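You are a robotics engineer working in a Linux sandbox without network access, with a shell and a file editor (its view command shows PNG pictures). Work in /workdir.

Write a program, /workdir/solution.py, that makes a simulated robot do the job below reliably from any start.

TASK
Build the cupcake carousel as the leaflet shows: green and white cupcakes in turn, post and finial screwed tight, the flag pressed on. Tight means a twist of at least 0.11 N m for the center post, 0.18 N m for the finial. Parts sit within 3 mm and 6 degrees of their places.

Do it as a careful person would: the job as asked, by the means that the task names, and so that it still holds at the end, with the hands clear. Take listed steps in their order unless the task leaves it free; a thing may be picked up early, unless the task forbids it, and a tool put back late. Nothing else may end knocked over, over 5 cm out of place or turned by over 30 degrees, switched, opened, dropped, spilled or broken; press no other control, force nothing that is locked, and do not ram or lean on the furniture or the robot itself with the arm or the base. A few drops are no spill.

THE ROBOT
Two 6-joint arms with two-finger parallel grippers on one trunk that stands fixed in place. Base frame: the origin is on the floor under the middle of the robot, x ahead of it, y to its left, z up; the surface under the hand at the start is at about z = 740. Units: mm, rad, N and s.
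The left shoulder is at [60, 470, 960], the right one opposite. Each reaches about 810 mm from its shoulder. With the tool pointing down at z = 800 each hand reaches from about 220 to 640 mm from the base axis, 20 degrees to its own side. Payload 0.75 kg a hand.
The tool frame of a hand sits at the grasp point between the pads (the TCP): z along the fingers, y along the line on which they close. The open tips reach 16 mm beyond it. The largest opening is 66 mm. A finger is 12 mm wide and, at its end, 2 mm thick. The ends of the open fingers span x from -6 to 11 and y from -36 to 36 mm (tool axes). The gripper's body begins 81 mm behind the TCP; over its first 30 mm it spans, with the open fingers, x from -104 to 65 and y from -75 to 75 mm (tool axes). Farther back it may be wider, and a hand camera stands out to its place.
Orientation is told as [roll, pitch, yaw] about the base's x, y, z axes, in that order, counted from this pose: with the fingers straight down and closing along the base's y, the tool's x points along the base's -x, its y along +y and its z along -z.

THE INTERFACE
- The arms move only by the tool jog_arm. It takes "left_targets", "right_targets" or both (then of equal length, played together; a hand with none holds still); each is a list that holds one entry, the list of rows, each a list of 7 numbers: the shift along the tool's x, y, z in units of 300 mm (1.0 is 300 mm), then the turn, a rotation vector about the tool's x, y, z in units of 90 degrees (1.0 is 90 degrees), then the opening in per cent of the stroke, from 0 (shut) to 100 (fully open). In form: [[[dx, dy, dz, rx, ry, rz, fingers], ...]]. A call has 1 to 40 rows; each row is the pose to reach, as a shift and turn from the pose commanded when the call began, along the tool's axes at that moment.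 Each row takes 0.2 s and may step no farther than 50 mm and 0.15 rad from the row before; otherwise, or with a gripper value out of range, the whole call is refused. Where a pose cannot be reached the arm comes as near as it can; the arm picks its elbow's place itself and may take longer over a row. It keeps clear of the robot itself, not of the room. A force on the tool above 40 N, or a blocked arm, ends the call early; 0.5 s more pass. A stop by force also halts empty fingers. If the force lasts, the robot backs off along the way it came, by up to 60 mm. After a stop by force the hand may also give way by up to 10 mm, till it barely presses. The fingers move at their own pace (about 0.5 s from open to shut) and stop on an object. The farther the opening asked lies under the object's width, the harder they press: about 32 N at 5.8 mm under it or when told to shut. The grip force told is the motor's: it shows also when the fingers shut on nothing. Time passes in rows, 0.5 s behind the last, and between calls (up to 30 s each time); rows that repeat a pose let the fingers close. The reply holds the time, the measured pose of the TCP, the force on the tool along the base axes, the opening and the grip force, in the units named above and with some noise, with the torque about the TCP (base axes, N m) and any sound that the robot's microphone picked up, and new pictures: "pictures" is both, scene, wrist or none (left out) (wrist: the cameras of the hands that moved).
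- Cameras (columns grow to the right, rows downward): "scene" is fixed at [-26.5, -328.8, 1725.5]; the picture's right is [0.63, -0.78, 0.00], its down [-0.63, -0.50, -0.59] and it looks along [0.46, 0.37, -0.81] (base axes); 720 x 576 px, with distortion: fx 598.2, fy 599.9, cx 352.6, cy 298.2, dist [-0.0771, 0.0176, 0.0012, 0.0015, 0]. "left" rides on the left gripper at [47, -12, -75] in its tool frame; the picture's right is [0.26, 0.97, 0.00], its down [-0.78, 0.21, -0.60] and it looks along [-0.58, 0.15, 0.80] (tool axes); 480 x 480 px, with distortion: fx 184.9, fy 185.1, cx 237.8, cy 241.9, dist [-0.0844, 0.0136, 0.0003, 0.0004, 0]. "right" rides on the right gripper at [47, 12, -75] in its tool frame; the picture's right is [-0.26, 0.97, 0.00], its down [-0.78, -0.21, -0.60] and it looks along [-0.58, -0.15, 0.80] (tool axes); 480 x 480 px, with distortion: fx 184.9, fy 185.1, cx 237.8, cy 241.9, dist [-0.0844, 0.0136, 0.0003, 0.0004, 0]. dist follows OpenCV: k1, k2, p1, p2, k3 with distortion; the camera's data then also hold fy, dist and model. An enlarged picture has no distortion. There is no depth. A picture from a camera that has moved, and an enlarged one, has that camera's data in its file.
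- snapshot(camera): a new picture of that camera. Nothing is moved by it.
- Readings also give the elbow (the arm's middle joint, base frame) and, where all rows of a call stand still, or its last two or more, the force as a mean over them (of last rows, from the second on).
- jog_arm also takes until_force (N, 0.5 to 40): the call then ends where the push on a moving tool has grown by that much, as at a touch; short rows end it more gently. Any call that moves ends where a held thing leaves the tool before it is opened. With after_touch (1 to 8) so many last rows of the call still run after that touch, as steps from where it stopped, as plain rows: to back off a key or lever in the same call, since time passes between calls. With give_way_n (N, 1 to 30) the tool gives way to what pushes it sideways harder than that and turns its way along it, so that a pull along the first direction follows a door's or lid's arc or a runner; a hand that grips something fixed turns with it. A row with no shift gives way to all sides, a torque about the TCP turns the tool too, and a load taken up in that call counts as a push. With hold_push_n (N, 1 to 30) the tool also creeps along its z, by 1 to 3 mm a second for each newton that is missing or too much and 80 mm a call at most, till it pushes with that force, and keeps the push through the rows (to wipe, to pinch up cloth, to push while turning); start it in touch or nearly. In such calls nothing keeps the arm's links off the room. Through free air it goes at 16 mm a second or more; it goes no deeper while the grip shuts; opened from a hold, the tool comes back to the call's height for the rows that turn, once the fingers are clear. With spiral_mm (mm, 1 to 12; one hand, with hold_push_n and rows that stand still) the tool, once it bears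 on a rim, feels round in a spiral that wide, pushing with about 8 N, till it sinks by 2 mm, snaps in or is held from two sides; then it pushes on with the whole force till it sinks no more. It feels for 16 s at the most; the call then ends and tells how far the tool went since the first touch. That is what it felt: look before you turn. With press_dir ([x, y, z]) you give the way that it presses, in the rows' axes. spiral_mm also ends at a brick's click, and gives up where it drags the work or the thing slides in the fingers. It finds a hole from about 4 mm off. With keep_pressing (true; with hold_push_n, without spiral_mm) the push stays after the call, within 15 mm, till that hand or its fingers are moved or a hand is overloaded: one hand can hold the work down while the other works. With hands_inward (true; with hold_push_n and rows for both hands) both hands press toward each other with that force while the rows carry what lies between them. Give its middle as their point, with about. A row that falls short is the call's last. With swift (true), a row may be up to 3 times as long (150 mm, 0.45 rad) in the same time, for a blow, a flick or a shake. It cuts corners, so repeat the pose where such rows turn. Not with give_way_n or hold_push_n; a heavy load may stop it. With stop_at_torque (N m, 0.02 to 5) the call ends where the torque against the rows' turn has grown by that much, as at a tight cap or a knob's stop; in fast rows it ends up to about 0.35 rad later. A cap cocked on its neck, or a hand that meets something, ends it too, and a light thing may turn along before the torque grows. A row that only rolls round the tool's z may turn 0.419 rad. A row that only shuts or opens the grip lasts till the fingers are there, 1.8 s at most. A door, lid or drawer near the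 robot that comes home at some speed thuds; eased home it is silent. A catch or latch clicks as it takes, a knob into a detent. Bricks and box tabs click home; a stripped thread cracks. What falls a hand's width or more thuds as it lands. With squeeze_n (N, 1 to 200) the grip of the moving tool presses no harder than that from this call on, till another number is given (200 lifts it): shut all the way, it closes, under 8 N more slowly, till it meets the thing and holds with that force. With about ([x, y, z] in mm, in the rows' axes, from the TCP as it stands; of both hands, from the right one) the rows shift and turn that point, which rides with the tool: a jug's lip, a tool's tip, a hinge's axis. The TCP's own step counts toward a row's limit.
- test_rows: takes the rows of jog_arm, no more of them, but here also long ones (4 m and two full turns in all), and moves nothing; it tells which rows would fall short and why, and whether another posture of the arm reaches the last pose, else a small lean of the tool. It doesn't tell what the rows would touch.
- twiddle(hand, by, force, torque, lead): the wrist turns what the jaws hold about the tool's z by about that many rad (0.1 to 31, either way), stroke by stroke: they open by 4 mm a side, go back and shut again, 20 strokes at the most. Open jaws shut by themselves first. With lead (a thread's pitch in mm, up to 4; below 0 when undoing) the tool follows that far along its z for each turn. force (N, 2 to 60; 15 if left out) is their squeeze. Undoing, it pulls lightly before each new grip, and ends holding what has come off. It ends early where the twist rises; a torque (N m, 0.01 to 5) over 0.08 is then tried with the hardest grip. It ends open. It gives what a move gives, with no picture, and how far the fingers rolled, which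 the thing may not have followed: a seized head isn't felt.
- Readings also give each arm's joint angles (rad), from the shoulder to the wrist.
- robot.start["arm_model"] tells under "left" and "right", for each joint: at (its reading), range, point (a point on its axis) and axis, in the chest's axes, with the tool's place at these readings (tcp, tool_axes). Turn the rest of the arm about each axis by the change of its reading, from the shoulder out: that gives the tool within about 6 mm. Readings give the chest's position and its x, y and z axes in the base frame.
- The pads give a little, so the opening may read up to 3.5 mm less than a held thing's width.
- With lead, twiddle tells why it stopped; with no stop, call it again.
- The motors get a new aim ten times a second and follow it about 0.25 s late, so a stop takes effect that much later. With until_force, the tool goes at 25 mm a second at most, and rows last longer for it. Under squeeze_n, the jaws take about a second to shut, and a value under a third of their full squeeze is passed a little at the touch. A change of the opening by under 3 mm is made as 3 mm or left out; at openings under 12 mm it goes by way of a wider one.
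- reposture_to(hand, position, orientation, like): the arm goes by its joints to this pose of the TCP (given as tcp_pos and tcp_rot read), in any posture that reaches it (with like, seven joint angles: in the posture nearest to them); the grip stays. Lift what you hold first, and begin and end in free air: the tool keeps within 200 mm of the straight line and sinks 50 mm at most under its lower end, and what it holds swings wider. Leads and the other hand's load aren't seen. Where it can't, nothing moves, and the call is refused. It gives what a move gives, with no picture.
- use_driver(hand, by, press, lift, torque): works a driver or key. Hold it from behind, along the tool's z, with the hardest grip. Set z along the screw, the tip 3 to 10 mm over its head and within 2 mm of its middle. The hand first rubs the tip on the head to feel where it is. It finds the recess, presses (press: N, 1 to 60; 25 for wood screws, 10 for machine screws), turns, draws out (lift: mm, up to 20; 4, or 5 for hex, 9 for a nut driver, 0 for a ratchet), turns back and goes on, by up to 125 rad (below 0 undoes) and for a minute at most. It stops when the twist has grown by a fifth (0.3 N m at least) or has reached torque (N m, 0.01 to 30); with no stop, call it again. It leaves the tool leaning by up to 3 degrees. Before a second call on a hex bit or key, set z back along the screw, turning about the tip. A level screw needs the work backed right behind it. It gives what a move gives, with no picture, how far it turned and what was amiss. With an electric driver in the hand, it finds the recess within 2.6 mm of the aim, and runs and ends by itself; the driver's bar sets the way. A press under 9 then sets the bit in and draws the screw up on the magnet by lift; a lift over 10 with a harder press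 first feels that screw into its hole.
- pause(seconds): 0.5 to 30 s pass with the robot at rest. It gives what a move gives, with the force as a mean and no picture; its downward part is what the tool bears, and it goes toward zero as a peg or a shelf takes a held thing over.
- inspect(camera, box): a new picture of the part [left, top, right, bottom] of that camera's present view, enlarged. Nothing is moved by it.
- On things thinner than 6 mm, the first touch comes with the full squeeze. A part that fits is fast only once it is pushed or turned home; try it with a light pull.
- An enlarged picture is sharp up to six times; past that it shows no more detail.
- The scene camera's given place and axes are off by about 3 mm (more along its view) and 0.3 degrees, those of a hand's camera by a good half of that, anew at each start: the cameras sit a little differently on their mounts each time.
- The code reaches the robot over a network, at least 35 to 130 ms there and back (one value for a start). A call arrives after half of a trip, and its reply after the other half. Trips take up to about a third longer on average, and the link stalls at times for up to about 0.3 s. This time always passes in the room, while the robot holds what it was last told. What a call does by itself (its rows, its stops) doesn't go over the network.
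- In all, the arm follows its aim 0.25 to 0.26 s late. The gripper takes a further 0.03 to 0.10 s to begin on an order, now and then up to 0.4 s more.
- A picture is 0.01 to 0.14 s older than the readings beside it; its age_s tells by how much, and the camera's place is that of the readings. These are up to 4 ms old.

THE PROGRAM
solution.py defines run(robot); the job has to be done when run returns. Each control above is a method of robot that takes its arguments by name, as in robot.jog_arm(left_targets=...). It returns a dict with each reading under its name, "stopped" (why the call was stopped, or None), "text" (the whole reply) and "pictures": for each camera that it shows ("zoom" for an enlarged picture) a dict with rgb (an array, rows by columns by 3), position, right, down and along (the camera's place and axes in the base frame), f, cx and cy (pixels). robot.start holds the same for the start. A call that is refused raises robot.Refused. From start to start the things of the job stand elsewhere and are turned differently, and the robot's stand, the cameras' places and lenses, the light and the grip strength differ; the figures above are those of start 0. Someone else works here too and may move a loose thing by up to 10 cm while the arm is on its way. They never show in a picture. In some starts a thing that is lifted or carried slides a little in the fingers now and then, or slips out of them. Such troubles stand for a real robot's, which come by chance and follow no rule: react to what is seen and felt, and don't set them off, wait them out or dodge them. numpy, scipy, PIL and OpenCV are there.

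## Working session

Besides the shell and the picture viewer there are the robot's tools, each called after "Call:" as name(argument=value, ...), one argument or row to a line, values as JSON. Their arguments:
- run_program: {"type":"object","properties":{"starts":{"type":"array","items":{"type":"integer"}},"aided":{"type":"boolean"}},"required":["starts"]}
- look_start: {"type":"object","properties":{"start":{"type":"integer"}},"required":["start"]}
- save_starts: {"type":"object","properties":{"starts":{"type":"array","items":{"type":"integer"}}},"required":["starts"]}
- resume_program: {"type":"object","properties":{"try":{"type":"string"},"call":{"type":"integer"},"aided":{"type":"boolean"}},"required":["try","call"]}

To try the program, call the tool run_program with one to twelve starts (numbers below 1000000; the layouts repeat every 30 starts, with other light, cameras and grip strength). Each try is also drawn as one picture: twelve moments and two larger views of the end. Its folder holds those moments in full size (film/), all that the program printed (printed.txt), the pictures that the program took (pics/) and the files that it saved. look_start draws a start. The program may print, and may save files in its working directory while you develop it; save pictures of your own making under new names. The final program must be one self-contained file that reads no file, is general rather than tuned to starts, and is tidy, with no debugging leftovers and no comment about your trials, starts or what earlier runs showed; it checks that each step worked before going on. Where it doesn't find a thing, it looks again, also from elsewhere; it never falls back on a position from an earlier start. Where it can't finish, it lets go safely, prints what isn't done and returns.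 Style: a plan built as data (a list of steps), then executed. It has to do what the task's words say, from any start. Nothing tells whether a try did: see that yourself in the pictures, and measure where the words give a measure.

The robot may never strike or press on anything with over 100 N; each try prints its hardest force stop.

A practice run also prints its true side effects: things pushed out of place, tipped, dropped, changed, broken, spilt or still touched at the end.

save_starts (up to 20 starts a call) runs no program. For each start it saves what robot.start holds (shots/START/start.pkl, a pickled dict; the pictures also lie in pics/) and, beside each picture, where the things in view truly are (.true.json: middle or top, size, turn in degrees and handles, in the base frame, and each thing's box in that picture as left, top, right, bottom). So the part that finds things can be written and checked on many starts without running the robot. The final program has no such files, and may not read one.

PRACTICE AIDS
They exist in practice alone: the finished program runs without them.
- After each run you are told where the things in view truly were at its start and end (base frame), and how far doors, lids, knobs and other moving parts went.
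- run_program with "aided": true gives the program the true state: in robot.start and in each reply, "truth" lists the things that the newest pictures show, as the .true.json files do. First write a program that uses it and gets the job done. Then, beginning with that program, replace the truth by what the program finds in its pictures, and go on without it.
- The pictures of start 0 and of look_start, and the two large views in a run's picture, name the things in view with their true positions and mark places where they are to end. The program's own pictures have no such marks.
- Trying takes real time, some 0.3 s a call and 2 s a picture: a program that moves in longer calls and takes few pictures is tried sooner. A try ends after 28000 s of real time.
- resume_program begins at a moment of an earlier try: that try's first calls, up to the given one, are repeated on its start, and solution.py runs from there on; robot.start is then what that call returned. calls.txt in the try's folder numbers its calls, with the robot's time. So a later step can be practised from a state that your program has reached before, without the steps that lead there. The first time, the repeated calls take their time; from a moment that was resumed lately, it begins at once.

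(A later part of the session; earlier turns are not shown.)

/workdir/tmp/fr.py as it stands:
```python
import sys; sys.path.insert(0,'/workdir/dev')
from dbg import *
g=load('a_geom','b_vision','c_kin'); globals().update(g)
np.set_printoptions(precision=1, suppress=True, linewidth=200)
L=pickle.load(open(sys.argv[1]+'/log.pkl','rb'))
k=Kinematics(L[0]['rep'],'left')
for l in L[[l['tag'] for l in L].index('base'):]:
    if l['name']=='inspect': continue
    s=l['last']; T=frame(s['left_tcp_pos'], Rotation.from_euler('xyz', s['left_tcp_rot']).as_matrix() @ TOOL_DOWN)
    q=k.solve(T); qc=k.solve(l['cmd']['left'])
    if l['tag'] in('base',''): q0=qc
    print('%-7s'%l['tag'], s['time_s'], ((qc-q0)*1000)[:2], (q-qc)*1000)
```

```bash
cd /workdir; sed -i "s/for l in L\[5:50\]:/for l in L[[l['tag'] for l in L].index('base'):]:/; s/, s\['left_wrist_force'\])/)/; s/(qc-q0)\*1000, (q-qc)\*1000/((qc-q0)*1000)[:2], (q-qc)*1000/" tmp/fr.py; for s in 8 12 6; do echo $s; python3 tmp/fr.py runs/007_start$s; done
```

```text
8
base    13.9 [0. 0.] [ 2.3 12.1 12.8 -0.2  5.1 -2.8]
pause   15.0 [0. 0.] [ 2.5 13.7  9.  -0.3  7.4 -2.5]
pause   16.1 [0. 0.] [ 2.7 12.7 10.4 -0.3  5.9 -2.4]
pause   17.2 [0. 0.] [ 2.8 13.5  8.9 -0.4  6.6 -2.2]
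ramp    18.9 [1.5 1.5] [ 1.7 14.2  5.8 -5.2  8.   4.2]
ramp    20.5 [3. 3.] [-0.3 13.   3.8  1.5  5.5 -0.3]
ramp    22.1 [4.5 4.5] [-1.5 11.6  3.1 -1.7  1.6 -3. ]
ramp    23.7 [6. 6.] [-2.4 10.9  2.9 -5.3  3.4 -3.3]
ramp    25.4 [7.5 7.5] [-3.4 10.5  1.9  1.2  1.  -3.2]
ramp    27.0 [9. 9.] [-5.  10.4  2.5  1.9 -0.4 -6.6]
ramp    28.7 [10.5 10.5] [-4.   8.7 10.2 -0.5 -5.5 -5.1]
ramp    30.3 [12. 12.] [-5.4  7.7  9.6 -1.3 -4.7 -9.2]
ramp    31.9 [13.5 13.5] [-4.7  7.9  9.2 -4.7 -1.9 -5.2]
ramp    33.5 [15. 15.] [-4.8  9.6  7.  -5.8 -2.4 -6.1]
ramp    35.2 [16.5 16.5] [ -0.4   7.9   9.6 -10.4  -4.9   3.6]
ramp    36.8 [18. 18.] [-2.3  8.5  7.7  1.4  1.3  0.7]
ramp    38.5 [19.5 19.5] [-3.7  6.8 11.4 -1.4 -5.7 -2.5]
ramp    40.1 [21. 21.] [-4.9  7.   8.7 -2.3 -3.2 -6.1]
ramp    41.8 [22.5 22.5] [-5.7  9.8  8.5 -3.6  5.  -5.9]
ramp    43.4 [24. 24.] [-4.2  9.   8.8 -7.8 -2.7 -5.7]
ramp    45.0 [25.5 25.5] [-4.6  8.1  8.8  0.7 -4.3 -6.4]
ramp    46.6 [27. 27.] [-4.2  5.9 13.5  0.2 -8.9 -8.1]
ramp    48.3 [28.5 28.5] [-5.1  9.5 11.3 -0.3  0.5 -9. ]
ramp    49.9 [30. 30.] [-3.6  7.9 12.6 -2.3  0.4  1.9]
ramp    51.5 [28.5 28.5] [-2.  10.  13.7  2.3 -1.4 -0.1]
ramp    53.1 [27. 27.] [-0.6 10.9 16.8  1.9 -0.2  1.7]
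ramp    54.8 [25.5 25.5] [ 1.  13.  17.2 -4.9  0.7  5.2]
ramp    56.4 [24. 24.] [ 2.5 14.4 18.2 -2.   1.3  8.1]
ramp    58.0 [22.5 22.5] [ 4.5 16.8 14.7  0.6  5.2  1.5]
ramp    59.6 [21. 21.] [ 5.6 19.2 14.6  4.4 -0.   2.1]
ramp    61.3 [19.5 19.5] [ 5.2 20.4 11.9 -0.3  2.   0.1]
ramp    62.9 [18. 18.] [ 6.8 21.  14.6 -0.1  2.6  5.5]
ramp    64.5 [16.5 16.5] [ 6.5 21.3 17.   2.3  2.2  5.1]
ramp    66.1 [15. 15.] [ 2.9 23.5 15.1  8.2  6.4 -1.9]
ramp    67.8 [13.5 13.5] [ 3.8 24.6 17.   6.  -0.5  0.2]
ramp    69.4 [12. 12.] [ 4.3 25.5 13.1  2.   8.5  1.9]
ramp    71.0 [10.5 10.5] [ 5.  27.5 12.6  2.8  4.1  1.5]
ramp    72.6 [9. 9.] [ 3.6 29.3 12.9  5.  -3.8 -0. ]
ramp    74.3 [7.5 7.5] [ 4.8 30.2 11.2 -2.1  8.9  2.4]
ramp    75.9 [6. 6.] [ 5.5 30.9 13.1  0.9  6.3  3.7]
ramp    77.5 [4.5 4.5] [ 6.1 32.  13.   1.6  9.2  3.5]
ramp    79.2 [3. 3.] [ 6.4 32.5 15.2  1.8  0.6  3.2]
ramp    80.8 [1.5 1.5] [ 5.3 33.5 14.7  3.1  4.1  3.9]
ramp    82.4 [-0.  0.] [ 6.  34.5 13.5  1.2  0.2  6.4]
ramp    84.0 [-1.5 -1.5] [ 4.7 36.2 13.8  5.6  2.2  2.4]
ramp    85.7 [-3. -3.] [ 3.6 32.3 14.4  7.4 -1.6 -0.6]
ramp    87.3 [-4.5 -4.5] [ 4.3 31.4 17.7  1.8  2.5  1.5]
ramp    89.1 [-6. -6.] [ 3.1 33.3  6.3  2.2  8.8 -0.5]
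ramp    90.8 [-7.5 -7.5] [ 2.  34.3  6.   5.2  8.9 -2.4]
ramp    92.5 [-9. -9.] [ 3.1 36.4  4.8  8.5 11.  -3.4]
ramp    94.1 [-10.5 -10.5] [ 4.2 36.4  7.2  3.6 11.9 -2.2]
ramp    95.7 [-12. -12.] [ 5.5 37.9  6.7 -0.5  6.3  0.8]
ramp    97.4 [-13.5 -13.5] [ 6.7 39.6  5.8  2.6 11.5  3.5]
12
base    13.2 [0. 0.] [-2.8  1.6 25.1 -0.8  2.3 -5.3]
pause   14.3 [0. 0.] [-2.7  3.4 21.1 -0.8  4.4 -5.2]
pause   15.4 [0. 0.] [-2.7  3.9 20.1 -0.9  5.  -5.1]
pause   16.4 [0. 0.] [-2.5  3.1 21.5 -0.8  2.3 -4.9]
rand    17.4 [  8.7 -10. ] [-5.3 14.7 14.4 -0.5 14.3 -4. ]
pause   18.5 [  8.7 -10. ] [-4.9 13.5 16.6 -1.5  7.2 -1.3]
pause   19.6 [  8.7 -10. ] [-4.3 12.9 17.2 -1.9  7.2 -0.6]
pause   20.6 [  8.7 -10. ] [-4.2 13.1 16.2 -2.   8.  -0.4]
rand    21.7 [ -7.9 -34.6] [ 4.8 28.3  7.9 -1.2 -1.3 -2.2]
pause   22.8 [ -7.9 -34.6] [ 4.2 29.   6.2 -1.7  3.7 -1.4]
pause   23.9 [ -7.9 -34.6] [ 4.1 28.7  6.3 -1.7  3.9 -1.6]
pause   25.0 [ -7.9 -34.6] [ 4.3 28.1  6.9 -2.3  3.8 -0.2]
rand    25.7 [ -1.3 -17.7] [-2.3 11.6 14.6 -0.2 13.5 -8.9]
pause   26.8 [ -1.3 -17.7] [ -3.6  10.5  15.4   4.2   8.8 -11.2]
pause   27.9 [ -1.3 -17.7] [-2.7 10.9 14.4  1.2  9.2 -7. ]
pause   29.0 [ -1.3 -17.7] [-2.6 11.1 13.5  1.1 10.  -6.7]
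rand    29.7 [-19.7   9.1] [ 4.4  9.  -2.2  5.5  4.7  5.5]
pause   30.8 [-19.7   9.1] [ 4.   9.9 -2.4  3.   6.9  4.7]
pause   31.9 [-19.7   9.1] [ 3.8  9.8 -1.3  3.1  5.9  4.5]
pause   33.0 [-19.7   9.1] [ 3.5 10.1 -1.7  3.2  8.   4.2]
rand    33.7 [-9.2 -2.4] [-6.9 21.3 -1.7 -6.2 11.5  4.5]
pause   34.8 [-9.2 -2.4] [-7.2 20.7  0.2 -3.5  8.3  0.8]
pause   35.9 [-9.2 -2.4] [-6.9 20.3  1.6 -3.6  7.4  1.2]
pause   37.0 [-9.2 -2.4] [-6.7 20.1  2.2 -3.7  6.9  1.3]
rand    37.7 [-19.7   9.8] [4.1 8.6 9.8 6.5 3.4 0.1]
pause   38.8 [-19.7   9.8] [ 3.3  8.7 10.   7.6  3.  -3.9]
pause   39.9 [-19.7   9.8] [ 3.1  9.1 10.1  7.7  2.5 -4.1]
pause   41.0 [-19.7   9.8] [ 3.   8.9 11.   7.8  1.8 -4.3]
rand    41.8 [4.6 5.4] [ -4.2  13.9   9.8  -0.2   2.6 -11.2]
pause   42.9 [4.6 5.4] [-3.4 13.7 10.9  3.4 -0.3 -9.4]
pause   44.0 [4.6 5.4] [-3.4 14.4  9.5  3.2  2.5 -9.1]
pause   45.1 [4.6 5.4] [-3.2 14.3 10.4  3.1  1.7 -9. ]
rand    45.9 [-2.2  5.1] [ 4.1 14.5 19.2 -3.  -3.5 12.1]
pause   47.0 [-2.2  5.1] [ 3.5 14.3 19.6 -0.9 -0.4  6.9]
pause   48.1 [-2.2  5.1] [ 3.4 14.4 18.7 -0.9  0.4  6.8]
pause   49.2 [-2.2  5.1] [ 3.2 14.6 17.8 -0.8  1.2  6.7]
rand    49.9 [ 4.9 27.3] [ -4.5   2.3  20.    4.8  -1.5 -10.3]
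pause   51.0 [ 4.9 27.3] [-3.7  5.6 16.1  2.5  0.9 -7.2]
pause   52.1 [ 4.9 27.3] [-3.5  5.9 16.   2.4  0.7 -7. ]
pause   53.1 [ 4.9 27.3] [-3.5  5.9 16.2  2.4  0.4 -7.1]
rand    53.9 [  3.  -12.9] [-2.1 31.9 18.   2.6  5.8 -1.6]
pause   55.0 [  3.  -12.9] [-1.7 28.2 17.   2.8  0.6 -3.1]
pause   56.1 [  3.  -12.9] [-1.3 27.4 17.8  1.4 -0.6 -1.9]
pause   57.1 [  3.  -12.9] [-1.3 27.3 17.3  1.4  0.1 -1.9]
rand    57.9 [  0.4 -14.9] [ 1.5 29.5 10.7 -2.4 -2.6  6.8]
pause   59.0 [  0.4 -14.9] [ 1.1 28.9 11.2 -1.1 -2.5  3.9]
pause   60.1 [  0.4 -14.9] [ 1.3 28.6 11.4 -2.3 -2.4  6.6]
pause   61.1 [  0.4 -14.9] [ 1.3 28.1 12.2 -2.3 -2.7  6.6]
rand    61.9 [23.5 -7.8] [-7.2 19.6  4.6 -1.3  1.9 -8.8]
pause   63.0 [23.5 -7.8] [-6.5 18.4  8.5 -0.4 -0.8 -8.6]
pause   64.1 [23.5 -7.8] [-6.6 19.7  5.8  0.6  3.7 -9.3]
pause   65.1 [23.5 -7.8] [-6.4 19.6  6.7  0.6  2.9 -9.1]
rand    65.9 [  3.9 -22. ] [ 5.5 31.8 12.1  6.7  8.4  1.4]
pause   67.0 [  3.9 -22. ] [ 3.6 31.3 12.9  4.4  5.9  2.9]
pause   68.1 [  3.9 -22. ] [ 3.1 31.4 11.4  4.7  7.3  2.3]
pause   69.2 [  3.9 -22. ] [ 3.2 30.2 12.   4.8  6.   2.4]
rand    69.9 [-1.1 -0.6] [  4.6   9.4  10.1  -4.4  12.4 -11.2]
pause   71.0 [-1.1 -0.6] [ 4.2 10.5  7.8 -1.6 13.6 -9.7]
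pause   72.1 [-1.1 -0.6] [ 4.3 10.7  7.9 -2.2 12.3 -8.5]
pause   73.1 [-1.1 -0.6] [ 4.  11.2  7.1 -2.1 12.6 -8.8]
6
base    13.8 [0. 0.] [ -4.6   4.8  21.    5.    4.5 -10.2]
pause   15.0 [0. 0.] [-3.8  5.8 19.   2.2  4.3 -7.9]
pause   16.1 [0. 0.] [-3.8  6.3 18.   2.2  4.9 -7.9]
pause   17.2 [0. 0.] [-4.3  6.9 15.9  2.4  6.3 -8.4]
dither  20.0 [ 15.7 -11.9] [-0.4 21.5  8.1 -0.3  1.   0.9]
pause   21.7 [ 15.7 -11.9] [-0.6 21.3  8.5 -0.2  0.9  0.7]
dither  24.5 [16.9  7.3] [-0.2 21.4  9.3 -2.7  0.2  2.3]
pause   26.1 [16.9  7.3] [-0.2 21.3  8.8 -2.7  0.8  2.4]
dither  28.9 [ 0.2 18.1] [-0.1 21.1  5.5  0.3  6.2  0.7]
pause   30.6 [ 0.2 18.1] [-0.3 21.3  4.6  0.4  7.   0.6]
dither  33.4 [-2.4 12.4] [ 1.1 26.8  6.1 -0.8  3.9  2.4]
pause   35.0 [-2.4 12.4] [ 0.9 26.5  6.3 -0.7  4.   2.3]
dither  37.9 [-0.5 -5.4] [-0.4 27.2 13.9  3.  -5.  -3.4]
pause   39.5 [-0.5 -5.4] [-0.4 26.6 14.4  3.  -5.  -3.4]
dither  42.3 [ 2.6 19. ] [-2.2 24.1 12.2 -4.2  1.3 -0.6]
pause   43.9 [ 2.6 19. ] [-2.2 23.6 12.1 -4.1 -0.2 -0.6]
dither  46.8 [ -4.  -14.6] [-1.5 23.7 11.3  0.1  0.2 -0.5]
pause   48.4 [ -4.  -14.6] [-1.5 23.2 12.1  0.1 -0.1 -0.5]
dither  51.2 [-1.1 12.7] [ 1.1 15.9 17.8 -5.4  2.9  2.6]
pause   52.8 [-1.1 12.7] [ 1.1 15.9 17.6 -5.4  3.2  2.6]
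dither  55.7 [15.7  1.9] [ 1.9 21.6 11.  -3.7  5.5  1.4]
pause   57.3 [15.7  1.9] [ 1.9 21.9  9.2 -3.8  7.   1.5]
dither  60.1 [ 1.6 -1.5] [ 2.3 24.   6.3  0.9  9.9  2.6]
pause   61.7 [ 1.6 -1.5] [ 2.2 24.6  4.3  0.9 11.3  2.5]
slow    64.4 [11.6 16. ] [-3.  11.2 11.6 -3.7  6.9  0.9]
pause   66.0 [11.6 16. ] [-2.7 11.6 10.5 -3.9  7.5  1.3]
slow    68.6 [21.6 33.5] [-4.8  8.1 16.9 -0.9  3.  -4. ]
pause   70.2 [21.6 33.5] [-4.1  7.5 18.  -1.6  0.3 -2.3]
slow    72.9 [31.6 51. ] [-3.9  9.3 19.   0.8 -1.4 -1.4]
pause   74.5 [31.6 51. ] [-3.4  9.5 18.1  0.6 -0.6 -0.8]
slow    77.1 [41.6 68.5] [ -5.1   7.8  19.    0.   -1.  -12.4]
pause   78.8 [41.6 68.5] [-4.   8.9 16.1 -2.5  1.4 -8. ]
slow    81.4 [51.6 86. ] [-5.8  6.6 18.7 -3.1 -4.  -4.5]
pause   83.0 [51.6 86. ] [-5.4  8.2 15.9 -3.3 -0.9 -3.7]
slow    85.6 [ 61.6 103.5] [-4.8  6.6 18.6 -1.8 -1.4 -5.2]
pause   87.3 [ 61.6 103.5] [-4.4  6.8 17.9 -1.9 -1.  -4.6]
slow    89.9 [51.6 86. ] [ 3.5 23.3 16.6 -2.1 -8.   6.6]
pause   91.5 [51.6 86. ] [ 3.4 23.  16.8 -2.  -7.8  6.5]
slow    94.2 [41.6 68.5] [ 4.4 36.2  4.3  0.3  8.5  6.1]
pause   95.8 [41.6 68.5] [ 4.2 35.9  3.7  0.4  9.4  5.9]
slow    98.4 [31.6 51. ] [ 3.9 33.1  4.9  1.8  7.8  2.5]
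pause   100.0 [31.6 51. ] [ 3.6 32.5  5.5  1.9  7.8  2.1]
slow    102.7 [21.6 33.5] [ 3.6 31.7  6.9  0.9  0.6  8.2]
pause   104.3 [21.6 33.5] [ 3.3 31.1  7.5  1.   0.6  7.8]
slow    106.9 [11.6 16. ] [ 4.6 37.6  1.2 -0.7  7.9  4.2]
pause   108.5 [11.6 16. ] [ 4.3 36.8  1.  -0.6  8.8  3.9]
slow    111.2 [ 1.6 -1.5] [ 1.4 31.3  4.7  4.9  5.3 -2.4]
pause   112.8 [ 1.6 -1.5] [ 1.7 31.   3.8  0.2  6.4 -2.1]
```

```bash
cd /workdir && ls && ls dev runs tmp && wc -l dev/*.py
```

```text
dev
pics
runs
shots
solution.py
start0
tmp
tools_show.py
dev:
a_geom.py
b_vision.py
c_kin.py
d_parts.py
dbg.py
mont.py
x1.py
x2.py
x3.py
x_lib.py
x_lib2.py
x_watch.py

runs:
002_start0
003_start1
003_start4
003_start6
003_start7
004_start11
004_start4
004_start7
005_start11
005_start4
005_start7
006_start11
006_start4
007_start12
007_start6
007_start8

tmp:
a.jpg
b.jpg
cal.pkl
cal.py
cal2.py
cams.py
col.py
fb.py
fr.py
hang.py
m0.jpg
m12.jpg
m18.jpg
m6.jpg
   84 dev/a_geom.py
  250 dev/b_vision.py
   65 dev/c_kin.py
   11 dev/d_parts.py
   47 dev/dbg.py
   11 dev/mont.py
   27 dev/x1.py
   49 dev/x2.py
   43 dev/x3.py
   49 dev/x_lib.py
   35 dev/x_lib2.py
    5 dev/x_watch.py
  676 total
```

```bash
cd /workdir && cat dev/a_geom.py dev/b_vision.py
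```

```text
import itertools

import cv2
import numpy as np
from scipy.spatial.transform import Rotation

# ---------------------------------------------------------------- geometry

X, Y, Z = np.eye(3)
DEG = np.pi / 180
TOOL_DOWN = np.diag([-1.0, 1.0, -1.0])


def unit(v):
    return v / np.linalg.norm(v, axis=-1, keepdims=True)


def turn(vector):
    return cv2.Rodrigues(np.asarray(vector, float))[0]


def turn_of(rotation):
    return Rotation.from_matrix(rotation).as_rotvec()


def frame(position=(0, 0, 0), rotation=np.eye(3)):
    pose = np.eye(4)
    pose[:3, :3], pose[:3, 3] = rotation, position
    return pose


def inverse(pose):
    return frame(-pose[:3, :3].T @ pose[:3, 3], pose[:3, :3].T)


def carry(pose, points):
    return np.asarray(points, float) @ pose[:3, :3].T + pose[:3, 3]


def nudge(change):
    """The pose made of a shift (first three numbers) and a turn (last three)."""
    return frame(change[:3], turn(change[3:]))


def change_of(pose):
    return np.r_[pose[:3, 3], turn_of(pose[:3, :3])]


def shifted(pose, shift):
    return frame(shift) @ pose


def spun(angle):
    return frame(rotation=turn(Z * angle))


def heading(vector):
    return np.arctan2(vector[1], vector[0])


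def level(angle):
    return np.array([np.cos(angle), np.sin(angle), 0.0])


def wrap(angle, period=2 * np.pi):
    return (angle + period / 2) % period - period / 2


def slant(pose):
    """The angle between a part's axis and the vertical."""
    return np.arccos(np.clip(pose[2, 2], -1, 1))


def swing(start, end):
    """The shortest rotation that takes one direction into another."""
    axis = np.cross(start, end)
    size = np.linalg.norm(axis)
    return turn(axis / max(size, 1e-12) * np.arctan2(size, start @ end))


def tool_axes(bearing, lean, roll=0.0):
    """Fingers pointing down, leaning towards a bearing, then rolled about themselves."""
    return turn(Z * bearing) @ turn(-Y * lean) @ TOOL_DOWN @ turn(Z * roll)


# ---------------------------------------------------------------- pictures and outlines

BRASS, WHITE, GREEN, STEEL, HOLE, CAKE, NOTHING = range(7)


class Shape:
    """A rigid part made of turned pieces: (x, y, material, [(radius, height), ...])."""

    def __init__(self, pieces, lines=()):
        faces, rims = [], []
        for x, y, material, profile in pieces:
            profile = np.array(profile, float)
            steps = np.diff(profile, axis=0)
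            normals = unit(np.c_[steps[:, 1], -steps[:, 0]])
            for (r0, z0), (r1, z1) in zip(profile, profile[1:]):
                faces.append((x, y, r0, z0, r1, z1 + 0.01 * (z1 == z0), material))
            for k in range(1, len(profile) - 1):
                rims.append((x, y, *profile[k], *normals[k - 1], *normals[k], material))
        self.faces, self.rims, self.lines = np.array(faces), np.array(rims), lines

    def cast(self, eye, rays):
        """Distance and material of the first surface along each unit ray."""
        x, y, r0, z0, r1, z1, material = self.faces.T
        slope = (r1 - r0) / (z1 - z0)
        ex, ey, er = eye[0] - x, eye[1] - y, r0 + slope * (eye[2] - z0)
        dx, dy, dz = rays.T[:, :, None]
        a = dx * dx + dy * dy - (slope * dz) ** 2
        b = dx * ex + dy * ey - slope * dz * er
        square = b * b - a * (ex * ex + ey * ey - er * er)
        root = np.sqrt(np.maximum(square, 0))
        nearest = np.full(a.shape, np.inf)
        for distance in ((-b - root) / a, (-b + root) / a):
            z = eye[2] + distance * dz
            hit = (square > 0) & (distance > 0) & ((z - z0) * (z - z1) <= 0)
            nearest = np.where(hit, np.minimum(nearest, distance), nearest)
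        first = nearest.argmin(1)
        distance = nearest[np.arange(len(rays)), first]
        return distance, np.where(np.isfinite(distance), material[first], NOTHING).astype(int)

    def outline(self, eye, spacing):
        """Rows of point, tangent, outward direction and material along the silhouette."""
        rows = []

        def add(points, tangents, outward, material):
            block = np.empty((len(points), 10))
            block[:, :3], block[:, 3:6], block[:, 6:9], block[:, 9] = points, tangents, outward, material
            rows.append(block)

        def add_line(start, end, outward, material):
            count = int(round(np.linalg.norm(end - start) / (spacing * np.linalg.norm(start - eye))))
            share = (np.arange(min(count, 150))[:, None] + 0.5) / max(min(count, 150), 1)
            add(start + share * (end - start), unit(end - start), outward, material)

        for x, y, r0, z0, r1, z1, material in self.faces:
            axis = np.array([x, y, 0])
            view = eye - axis
            cosine = (r0 + (view[2] - z0) * (r1 - r0) / (z1 - z0)) / np.hypot(*view[:2])
            if abs(cosine) < 1 and z1 > z0:
                for side in (-1, 1):
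                    out = level(heading(view) + side * np.arccos(cosine))
                    add_line(axis + r0 * out + z0 * Z, axis + r1 * out + z1 * Z,
                             unit(out * (z1 - z0) - Z * (r1 - r0)), material)
        for x, y, r, z, out0, up0, out1, up1, material in self.rims:
            middle = np.array([x, y, z])
            count = int(np.clip(2 * np.pi * r / (spacing * np.linalg.norm(middle - eye)), 8, 160))
            angles = np.arange(count) * 2 * np.pi / count
            out = np.c_[np.cos(angles), np.sin(angles), np.zeros(count)]
            points = middle + r * out
            below, above = out * out0 + Z * up0, out * out1 + Z * up1
            seen = ((eye - points) * below).sum(1) * ((eye - points) * above).sum(1) < 0
            add(points[seen], np.cross(Z, out)[seen], unit(below + above)[seen], material)
        for line in self.lines:
            add_line(*line)
        return np.vstack(rows)


class View:
    """A picture with its camera model and maps of how much each pixel looks like a material."""

    def __init__(self, picture, tint=np.ones(3)):
        axes = np.c_[picture["right"], picture["down"], picture["along"]]
        self.pose = frame(picture["position"], Rotation.from_matrix(axes).as_matrix())
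        self.focal = np.array([picture["f"], picture.get("fy", picture["f"])])
        self.centre = np.array([picture["cx"], picture["cy"]])
        self.distortion = np.array(picture.get("dist", np.zeros(5)), float)
        self.size = np.array(picture["rgb"].shape[1::-1])
        self.rgb = cv2.GaussianBlur(picture["rgb"].astype(np.float32), (0, 0), 0.8) / np.float32(tint)
        red, green, blue = np.log(self.rgb + 4).transpose(2, 0, 1)
        warm = red - blue
        self.looks = {
            BRASS: np.minimum(warm, 1.8) + 0.5 * np.minimum(green - red + 0.3, 0),
            WHITE: 0.7 * blue - 0.6 * np.abs(warm) - 0.6 * np.abs(green - red),
            GREEN: 1.2 * np.clip(green - red, -0.1, 0.9),
            STEEL: -np.abs(warm),
            HOLE: -0.7 * green,
            CAKE: green,
        }
        self.warm, self.leafy, self.light = warm, green - red, np.exp(green) - 4

    def pixels(self, points):
        """Pixels of points given in the camera's own axes."""
        flat = points[..., :2] / np.maximum(points[..., 2:], 1.0)
        if self.distortion.any():
            k1, k2, p1, p2, _ = self.distortion
            x, y = flat[..., 0], flat[..., 1]
            r2 = x * x + y * y
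            gain = 1 + k1 * r2 + k2 * r2 * r2
            flat = np.stack([x * gain + 2 * p1 * x * y + p2 * (r2 + 2 * x * x),
                             y * gain + p1 * (r2 + 2 * y * y) + 2 * p2 * x * y], -1)
        return flat * self.focal + self.centre

    def project(self, points):
        return self.pixels(carry(inverse(self.pose), points))

    def ray(self, pixel):
        matrix = np.array([[self.focal[0], 0, self.centre[0]], [0, self.focal[1], self.centre[1]], [0, 0, 1]])
        flat = cv2.undistortPoints(np.array(pixel, float).reshape(1, 1, 2), matrix, self.distortion)
        return unit(self.pose[:3, :3] @ np.r_[flat.ravel(), 1])

    def on_level(self, pixel, height):
        ray, eye = self.ray(pixel), self.pose[:3, 3]
        return eye + ray * (height - eye[2]) / ray[2]

    def inside(self, pixels, margin=2):
        return ((pixels >= margin) & (pixels <= self.size - 1 - margin)).all(-1)

    @staticmethod
    def sample(image, pixels):
        grid = np.float32(pixels).reshape(-1, pixels.shape[-2], 2)
        values = cv2.remap(image, grid[..., 0], grid[..., 1], cv2.INTER_LINEAR, borderMode=cv2.BORDER_REPLICATE)
        return values.reshape(pixels.shape[:-1] + image.shape[2:])


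class Outline:
    """The edges that a part should show in a view, and where the picture has them."""

    def __init__(self, view, shape, pose, others=(), spacing=5.0):
        self.view = view
        eye = inverse(pose)[:3, 3]
        rows = shape.outline(eye, spacing / view.focal[0])
        points = carry(pose, rows[:, :3])
        rows = rows[(points[:, 2] > 8) & view.inside(view.pixels(points), 4)]
        rays = rows[:, :3] - eye
        distance = np.linalg.norm(rays, axis=1)
        across = unit(np.cross(rays, rows[:, 3:6]))
        across *= np.sign((across * rows[:, 6:9]).sum(1))[:, None]
        keep = np.ones(len(rows), bool)
        for gap in (1.0, 3.5):
            beside = unit(rays + across * (gap * distance / view.focal[0])[:, None]) @ pose[:3, :3].T
            for other, other_pose in [(shape, pose), *others]:
                back = inverse(other_pose)
                depth, material = other.cast(back[:3, 3], beside @ back[:3, :3].T)
                keep &= (material != rows[:, 9]) & (depth > distance * (1 - 3 * gap / view.focal[0]) - 1.5)
        rows, across = rows[keep], across[keep]
        self.points, self.material = rows[:, :3], rows[:, 9].astype(int)
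        self.pixels = view.pixels(carry(pose, self.points))
        along = unit(view.pixels(carry(pose, self.points + 0.05 * rows[:, 3:6])) - self.pixels)
        out = view.pixels(carry(pose, self.points + 0.05 * across)) - self.pixels
        self.normals = along[:, ::-1] * [1, -1]
        self.normals *= np.sign((self.normals * out).sum(1))[:, None]
        self.found, self.weight = self.pixels, np.zeros(len(rows))

    def strips(self, offsets):
        """Pixels across each edge: three parallel lines of them."""
        along = self.normals[:, ::-1] * [1, -1]
        lines = self.pixels[:, None] + offsets[:, None] * self.normals[:, None]
        return np.array([lines + side * along[:, None] for side in (-1.5, 0, 1.5)])

    def search(self, reach):
        """Looks for each edge within so many pixels of where it should be."""
        if not len(self.points):
            return
        view, reach = self.view, int(np.ceil(reach))
        offsets = np.arange(-reach - 4, reach + 5.0)
        strips = self.strips(offsets)
        looks = np.zeros(strips.shape[1:3])
        for material in np.unique(self.material):
            own = self.material == material
            looks[own] = view.sample(view.looks[material], strips[:, own]).mean(0)
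        colours = view.sample(view.rgb, strips).mean(0)
        drop = (looks[:, 2:-6] + looks[:, 3:-5] - looks[:, 5:-3] - looks[:, 6:-2]) / 2
        best = (drop * np.exp(-0.5 * (offsets[4:-4] / (reach + 1.0)) ** 2)).argmax(1)
        rows = np.arange(len(best))
        strength = drop[rows, best]
        near = colours[rows[:, None], best[:, None] + np.arange(1, 8)]
        inner, outer = near[:, 0], near[:, -1]
        contrast = inner - outer
        share = ((near - outer[:, None]) * contrast[:, None]).sum(2) / ((contrast ** 2).sum(1)[:, None] + 1)
        offset = offsets[best + 4] + np.clip(np.clip(share, 0, 1).sum(1) - 3.5, -1.5, 1.5)
        self.found = self.pixels + offset[:, None] * self.normals
        behind_robot = (outer.max(1) < 62) & (outer.max(1) + 6 < 1.35 * (outer.min(1) + 6))
        self.weight = np.clip((strength - 0.08) / 0.2, 0, 1) * ~behind_robot * view.inside(self.found, 3)

    def misses(self, pose):
        return ((self.view.pixels(carry(pose, self.points)) - self.found) * self.normals).sum(1)

    def best_slide(self, reach):
        """The shift in the picture, of so many pixels at most, that fits the edges best."""
        step = max(1.0, reach / 14)
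        grid = np.arange(-reach, reach + 0.1, step)
        slides = np.array(list(itertools.product(grid, grid)))
        total = np.zeros(len(slides))
        for material in np.unique(self.material):
            own = np.flatnonzero(self.material == material)
            looks = cv2.GaussianBlur(self.view.looks[material], (0, 0), 0.6 * step)
            pixels, gap = self.pixels[own] + slides[:, None], (1.5 + 0.6 * step) * self.normals[own]
            drop = self.view.sample(looks, pixels - gap) - self.view.sample(looks, pixels + gap)
            total += np.clip(drop, -0.3, 0.5).sum(1)
        return slides[total.argmax()]


class Fit:
    """The outcome of fitting outlines: the unknowns, their spread, and each sighting's share of matched edges."""

    def __init__(self, values, spread, matched, outlines):
        self.values, self.spread, self.matched, self.outlines = values, spread, matched, outlines


def fit_outlines(sightings, prior, reaches=(12, 8, 5, 3, 3), start=None):
    """Finds the unknowns, near zero by the prior's covariance, that lay outlines on the pictures' edges.

    A sighting is (view, shape, pose in the camera as a function of the unknowns, things that may hide it).
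    """
    prior = np.diag(np.square(prior)) if np.ndim(prior) == 1 else prior
    sizes, directions = np.linalg.eigh(prior)
    basis = (directions * np.sqrt(np.maximum(sizes, 0)))[:, sizes > 1e-14]
    state = np.zeros(basis.shape[1]) if start is None else np.linalg.lstsq(basis, start, rcond=None)[0]
    probes = np.vstack([np.zeros(len(state)), 1e-4 * np.eye(len(state))])
    for reach in reaches:
        values = basis @ state
        outlines = [Outline(view, shape, pose(values), [(other, place(values)) for other, place in others])
                    for view, shape, pose, others in sightings]
        for outline in outlines:
            outline.search(reach)
        for tolerance in (reach, reach / 2, max(reach / 4, 0.8)):
            curvature, slope = np.eye(len(state)), state.copy()
            for outline, sighting in zip(outlines, sightings):
                misses = np.array([outline.misses(sighting[2](basis @ (state + probe))) for probe in probes])
                jacobian = (misses[1:] - misses[0]) / 1e-4
                weight = outline.weight / (1 + (misses[0] / tolerance) ** 2) ** 2
                weight /= max(1.0, reach / 3) ** 2 * (1 + outline.weight.sum() / 60)
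                curvature += (jacobian * weight) @ jacobian.T
                slope += (jacobian * weight) @ misses[0]
            state = state - np.linalg.solve(curvature, slope)
    values = basis @ state
    matched = [float((o.weight * (np.abs(o.misses(s[2](values))) < 1.6)).sum() / max(len(o.weight), 10))
               for o, s in zip(outlines, sightings)]
    return Fit(values, basis @ np.linalg.solve(curvature, basis.T), matched, outlines)
```

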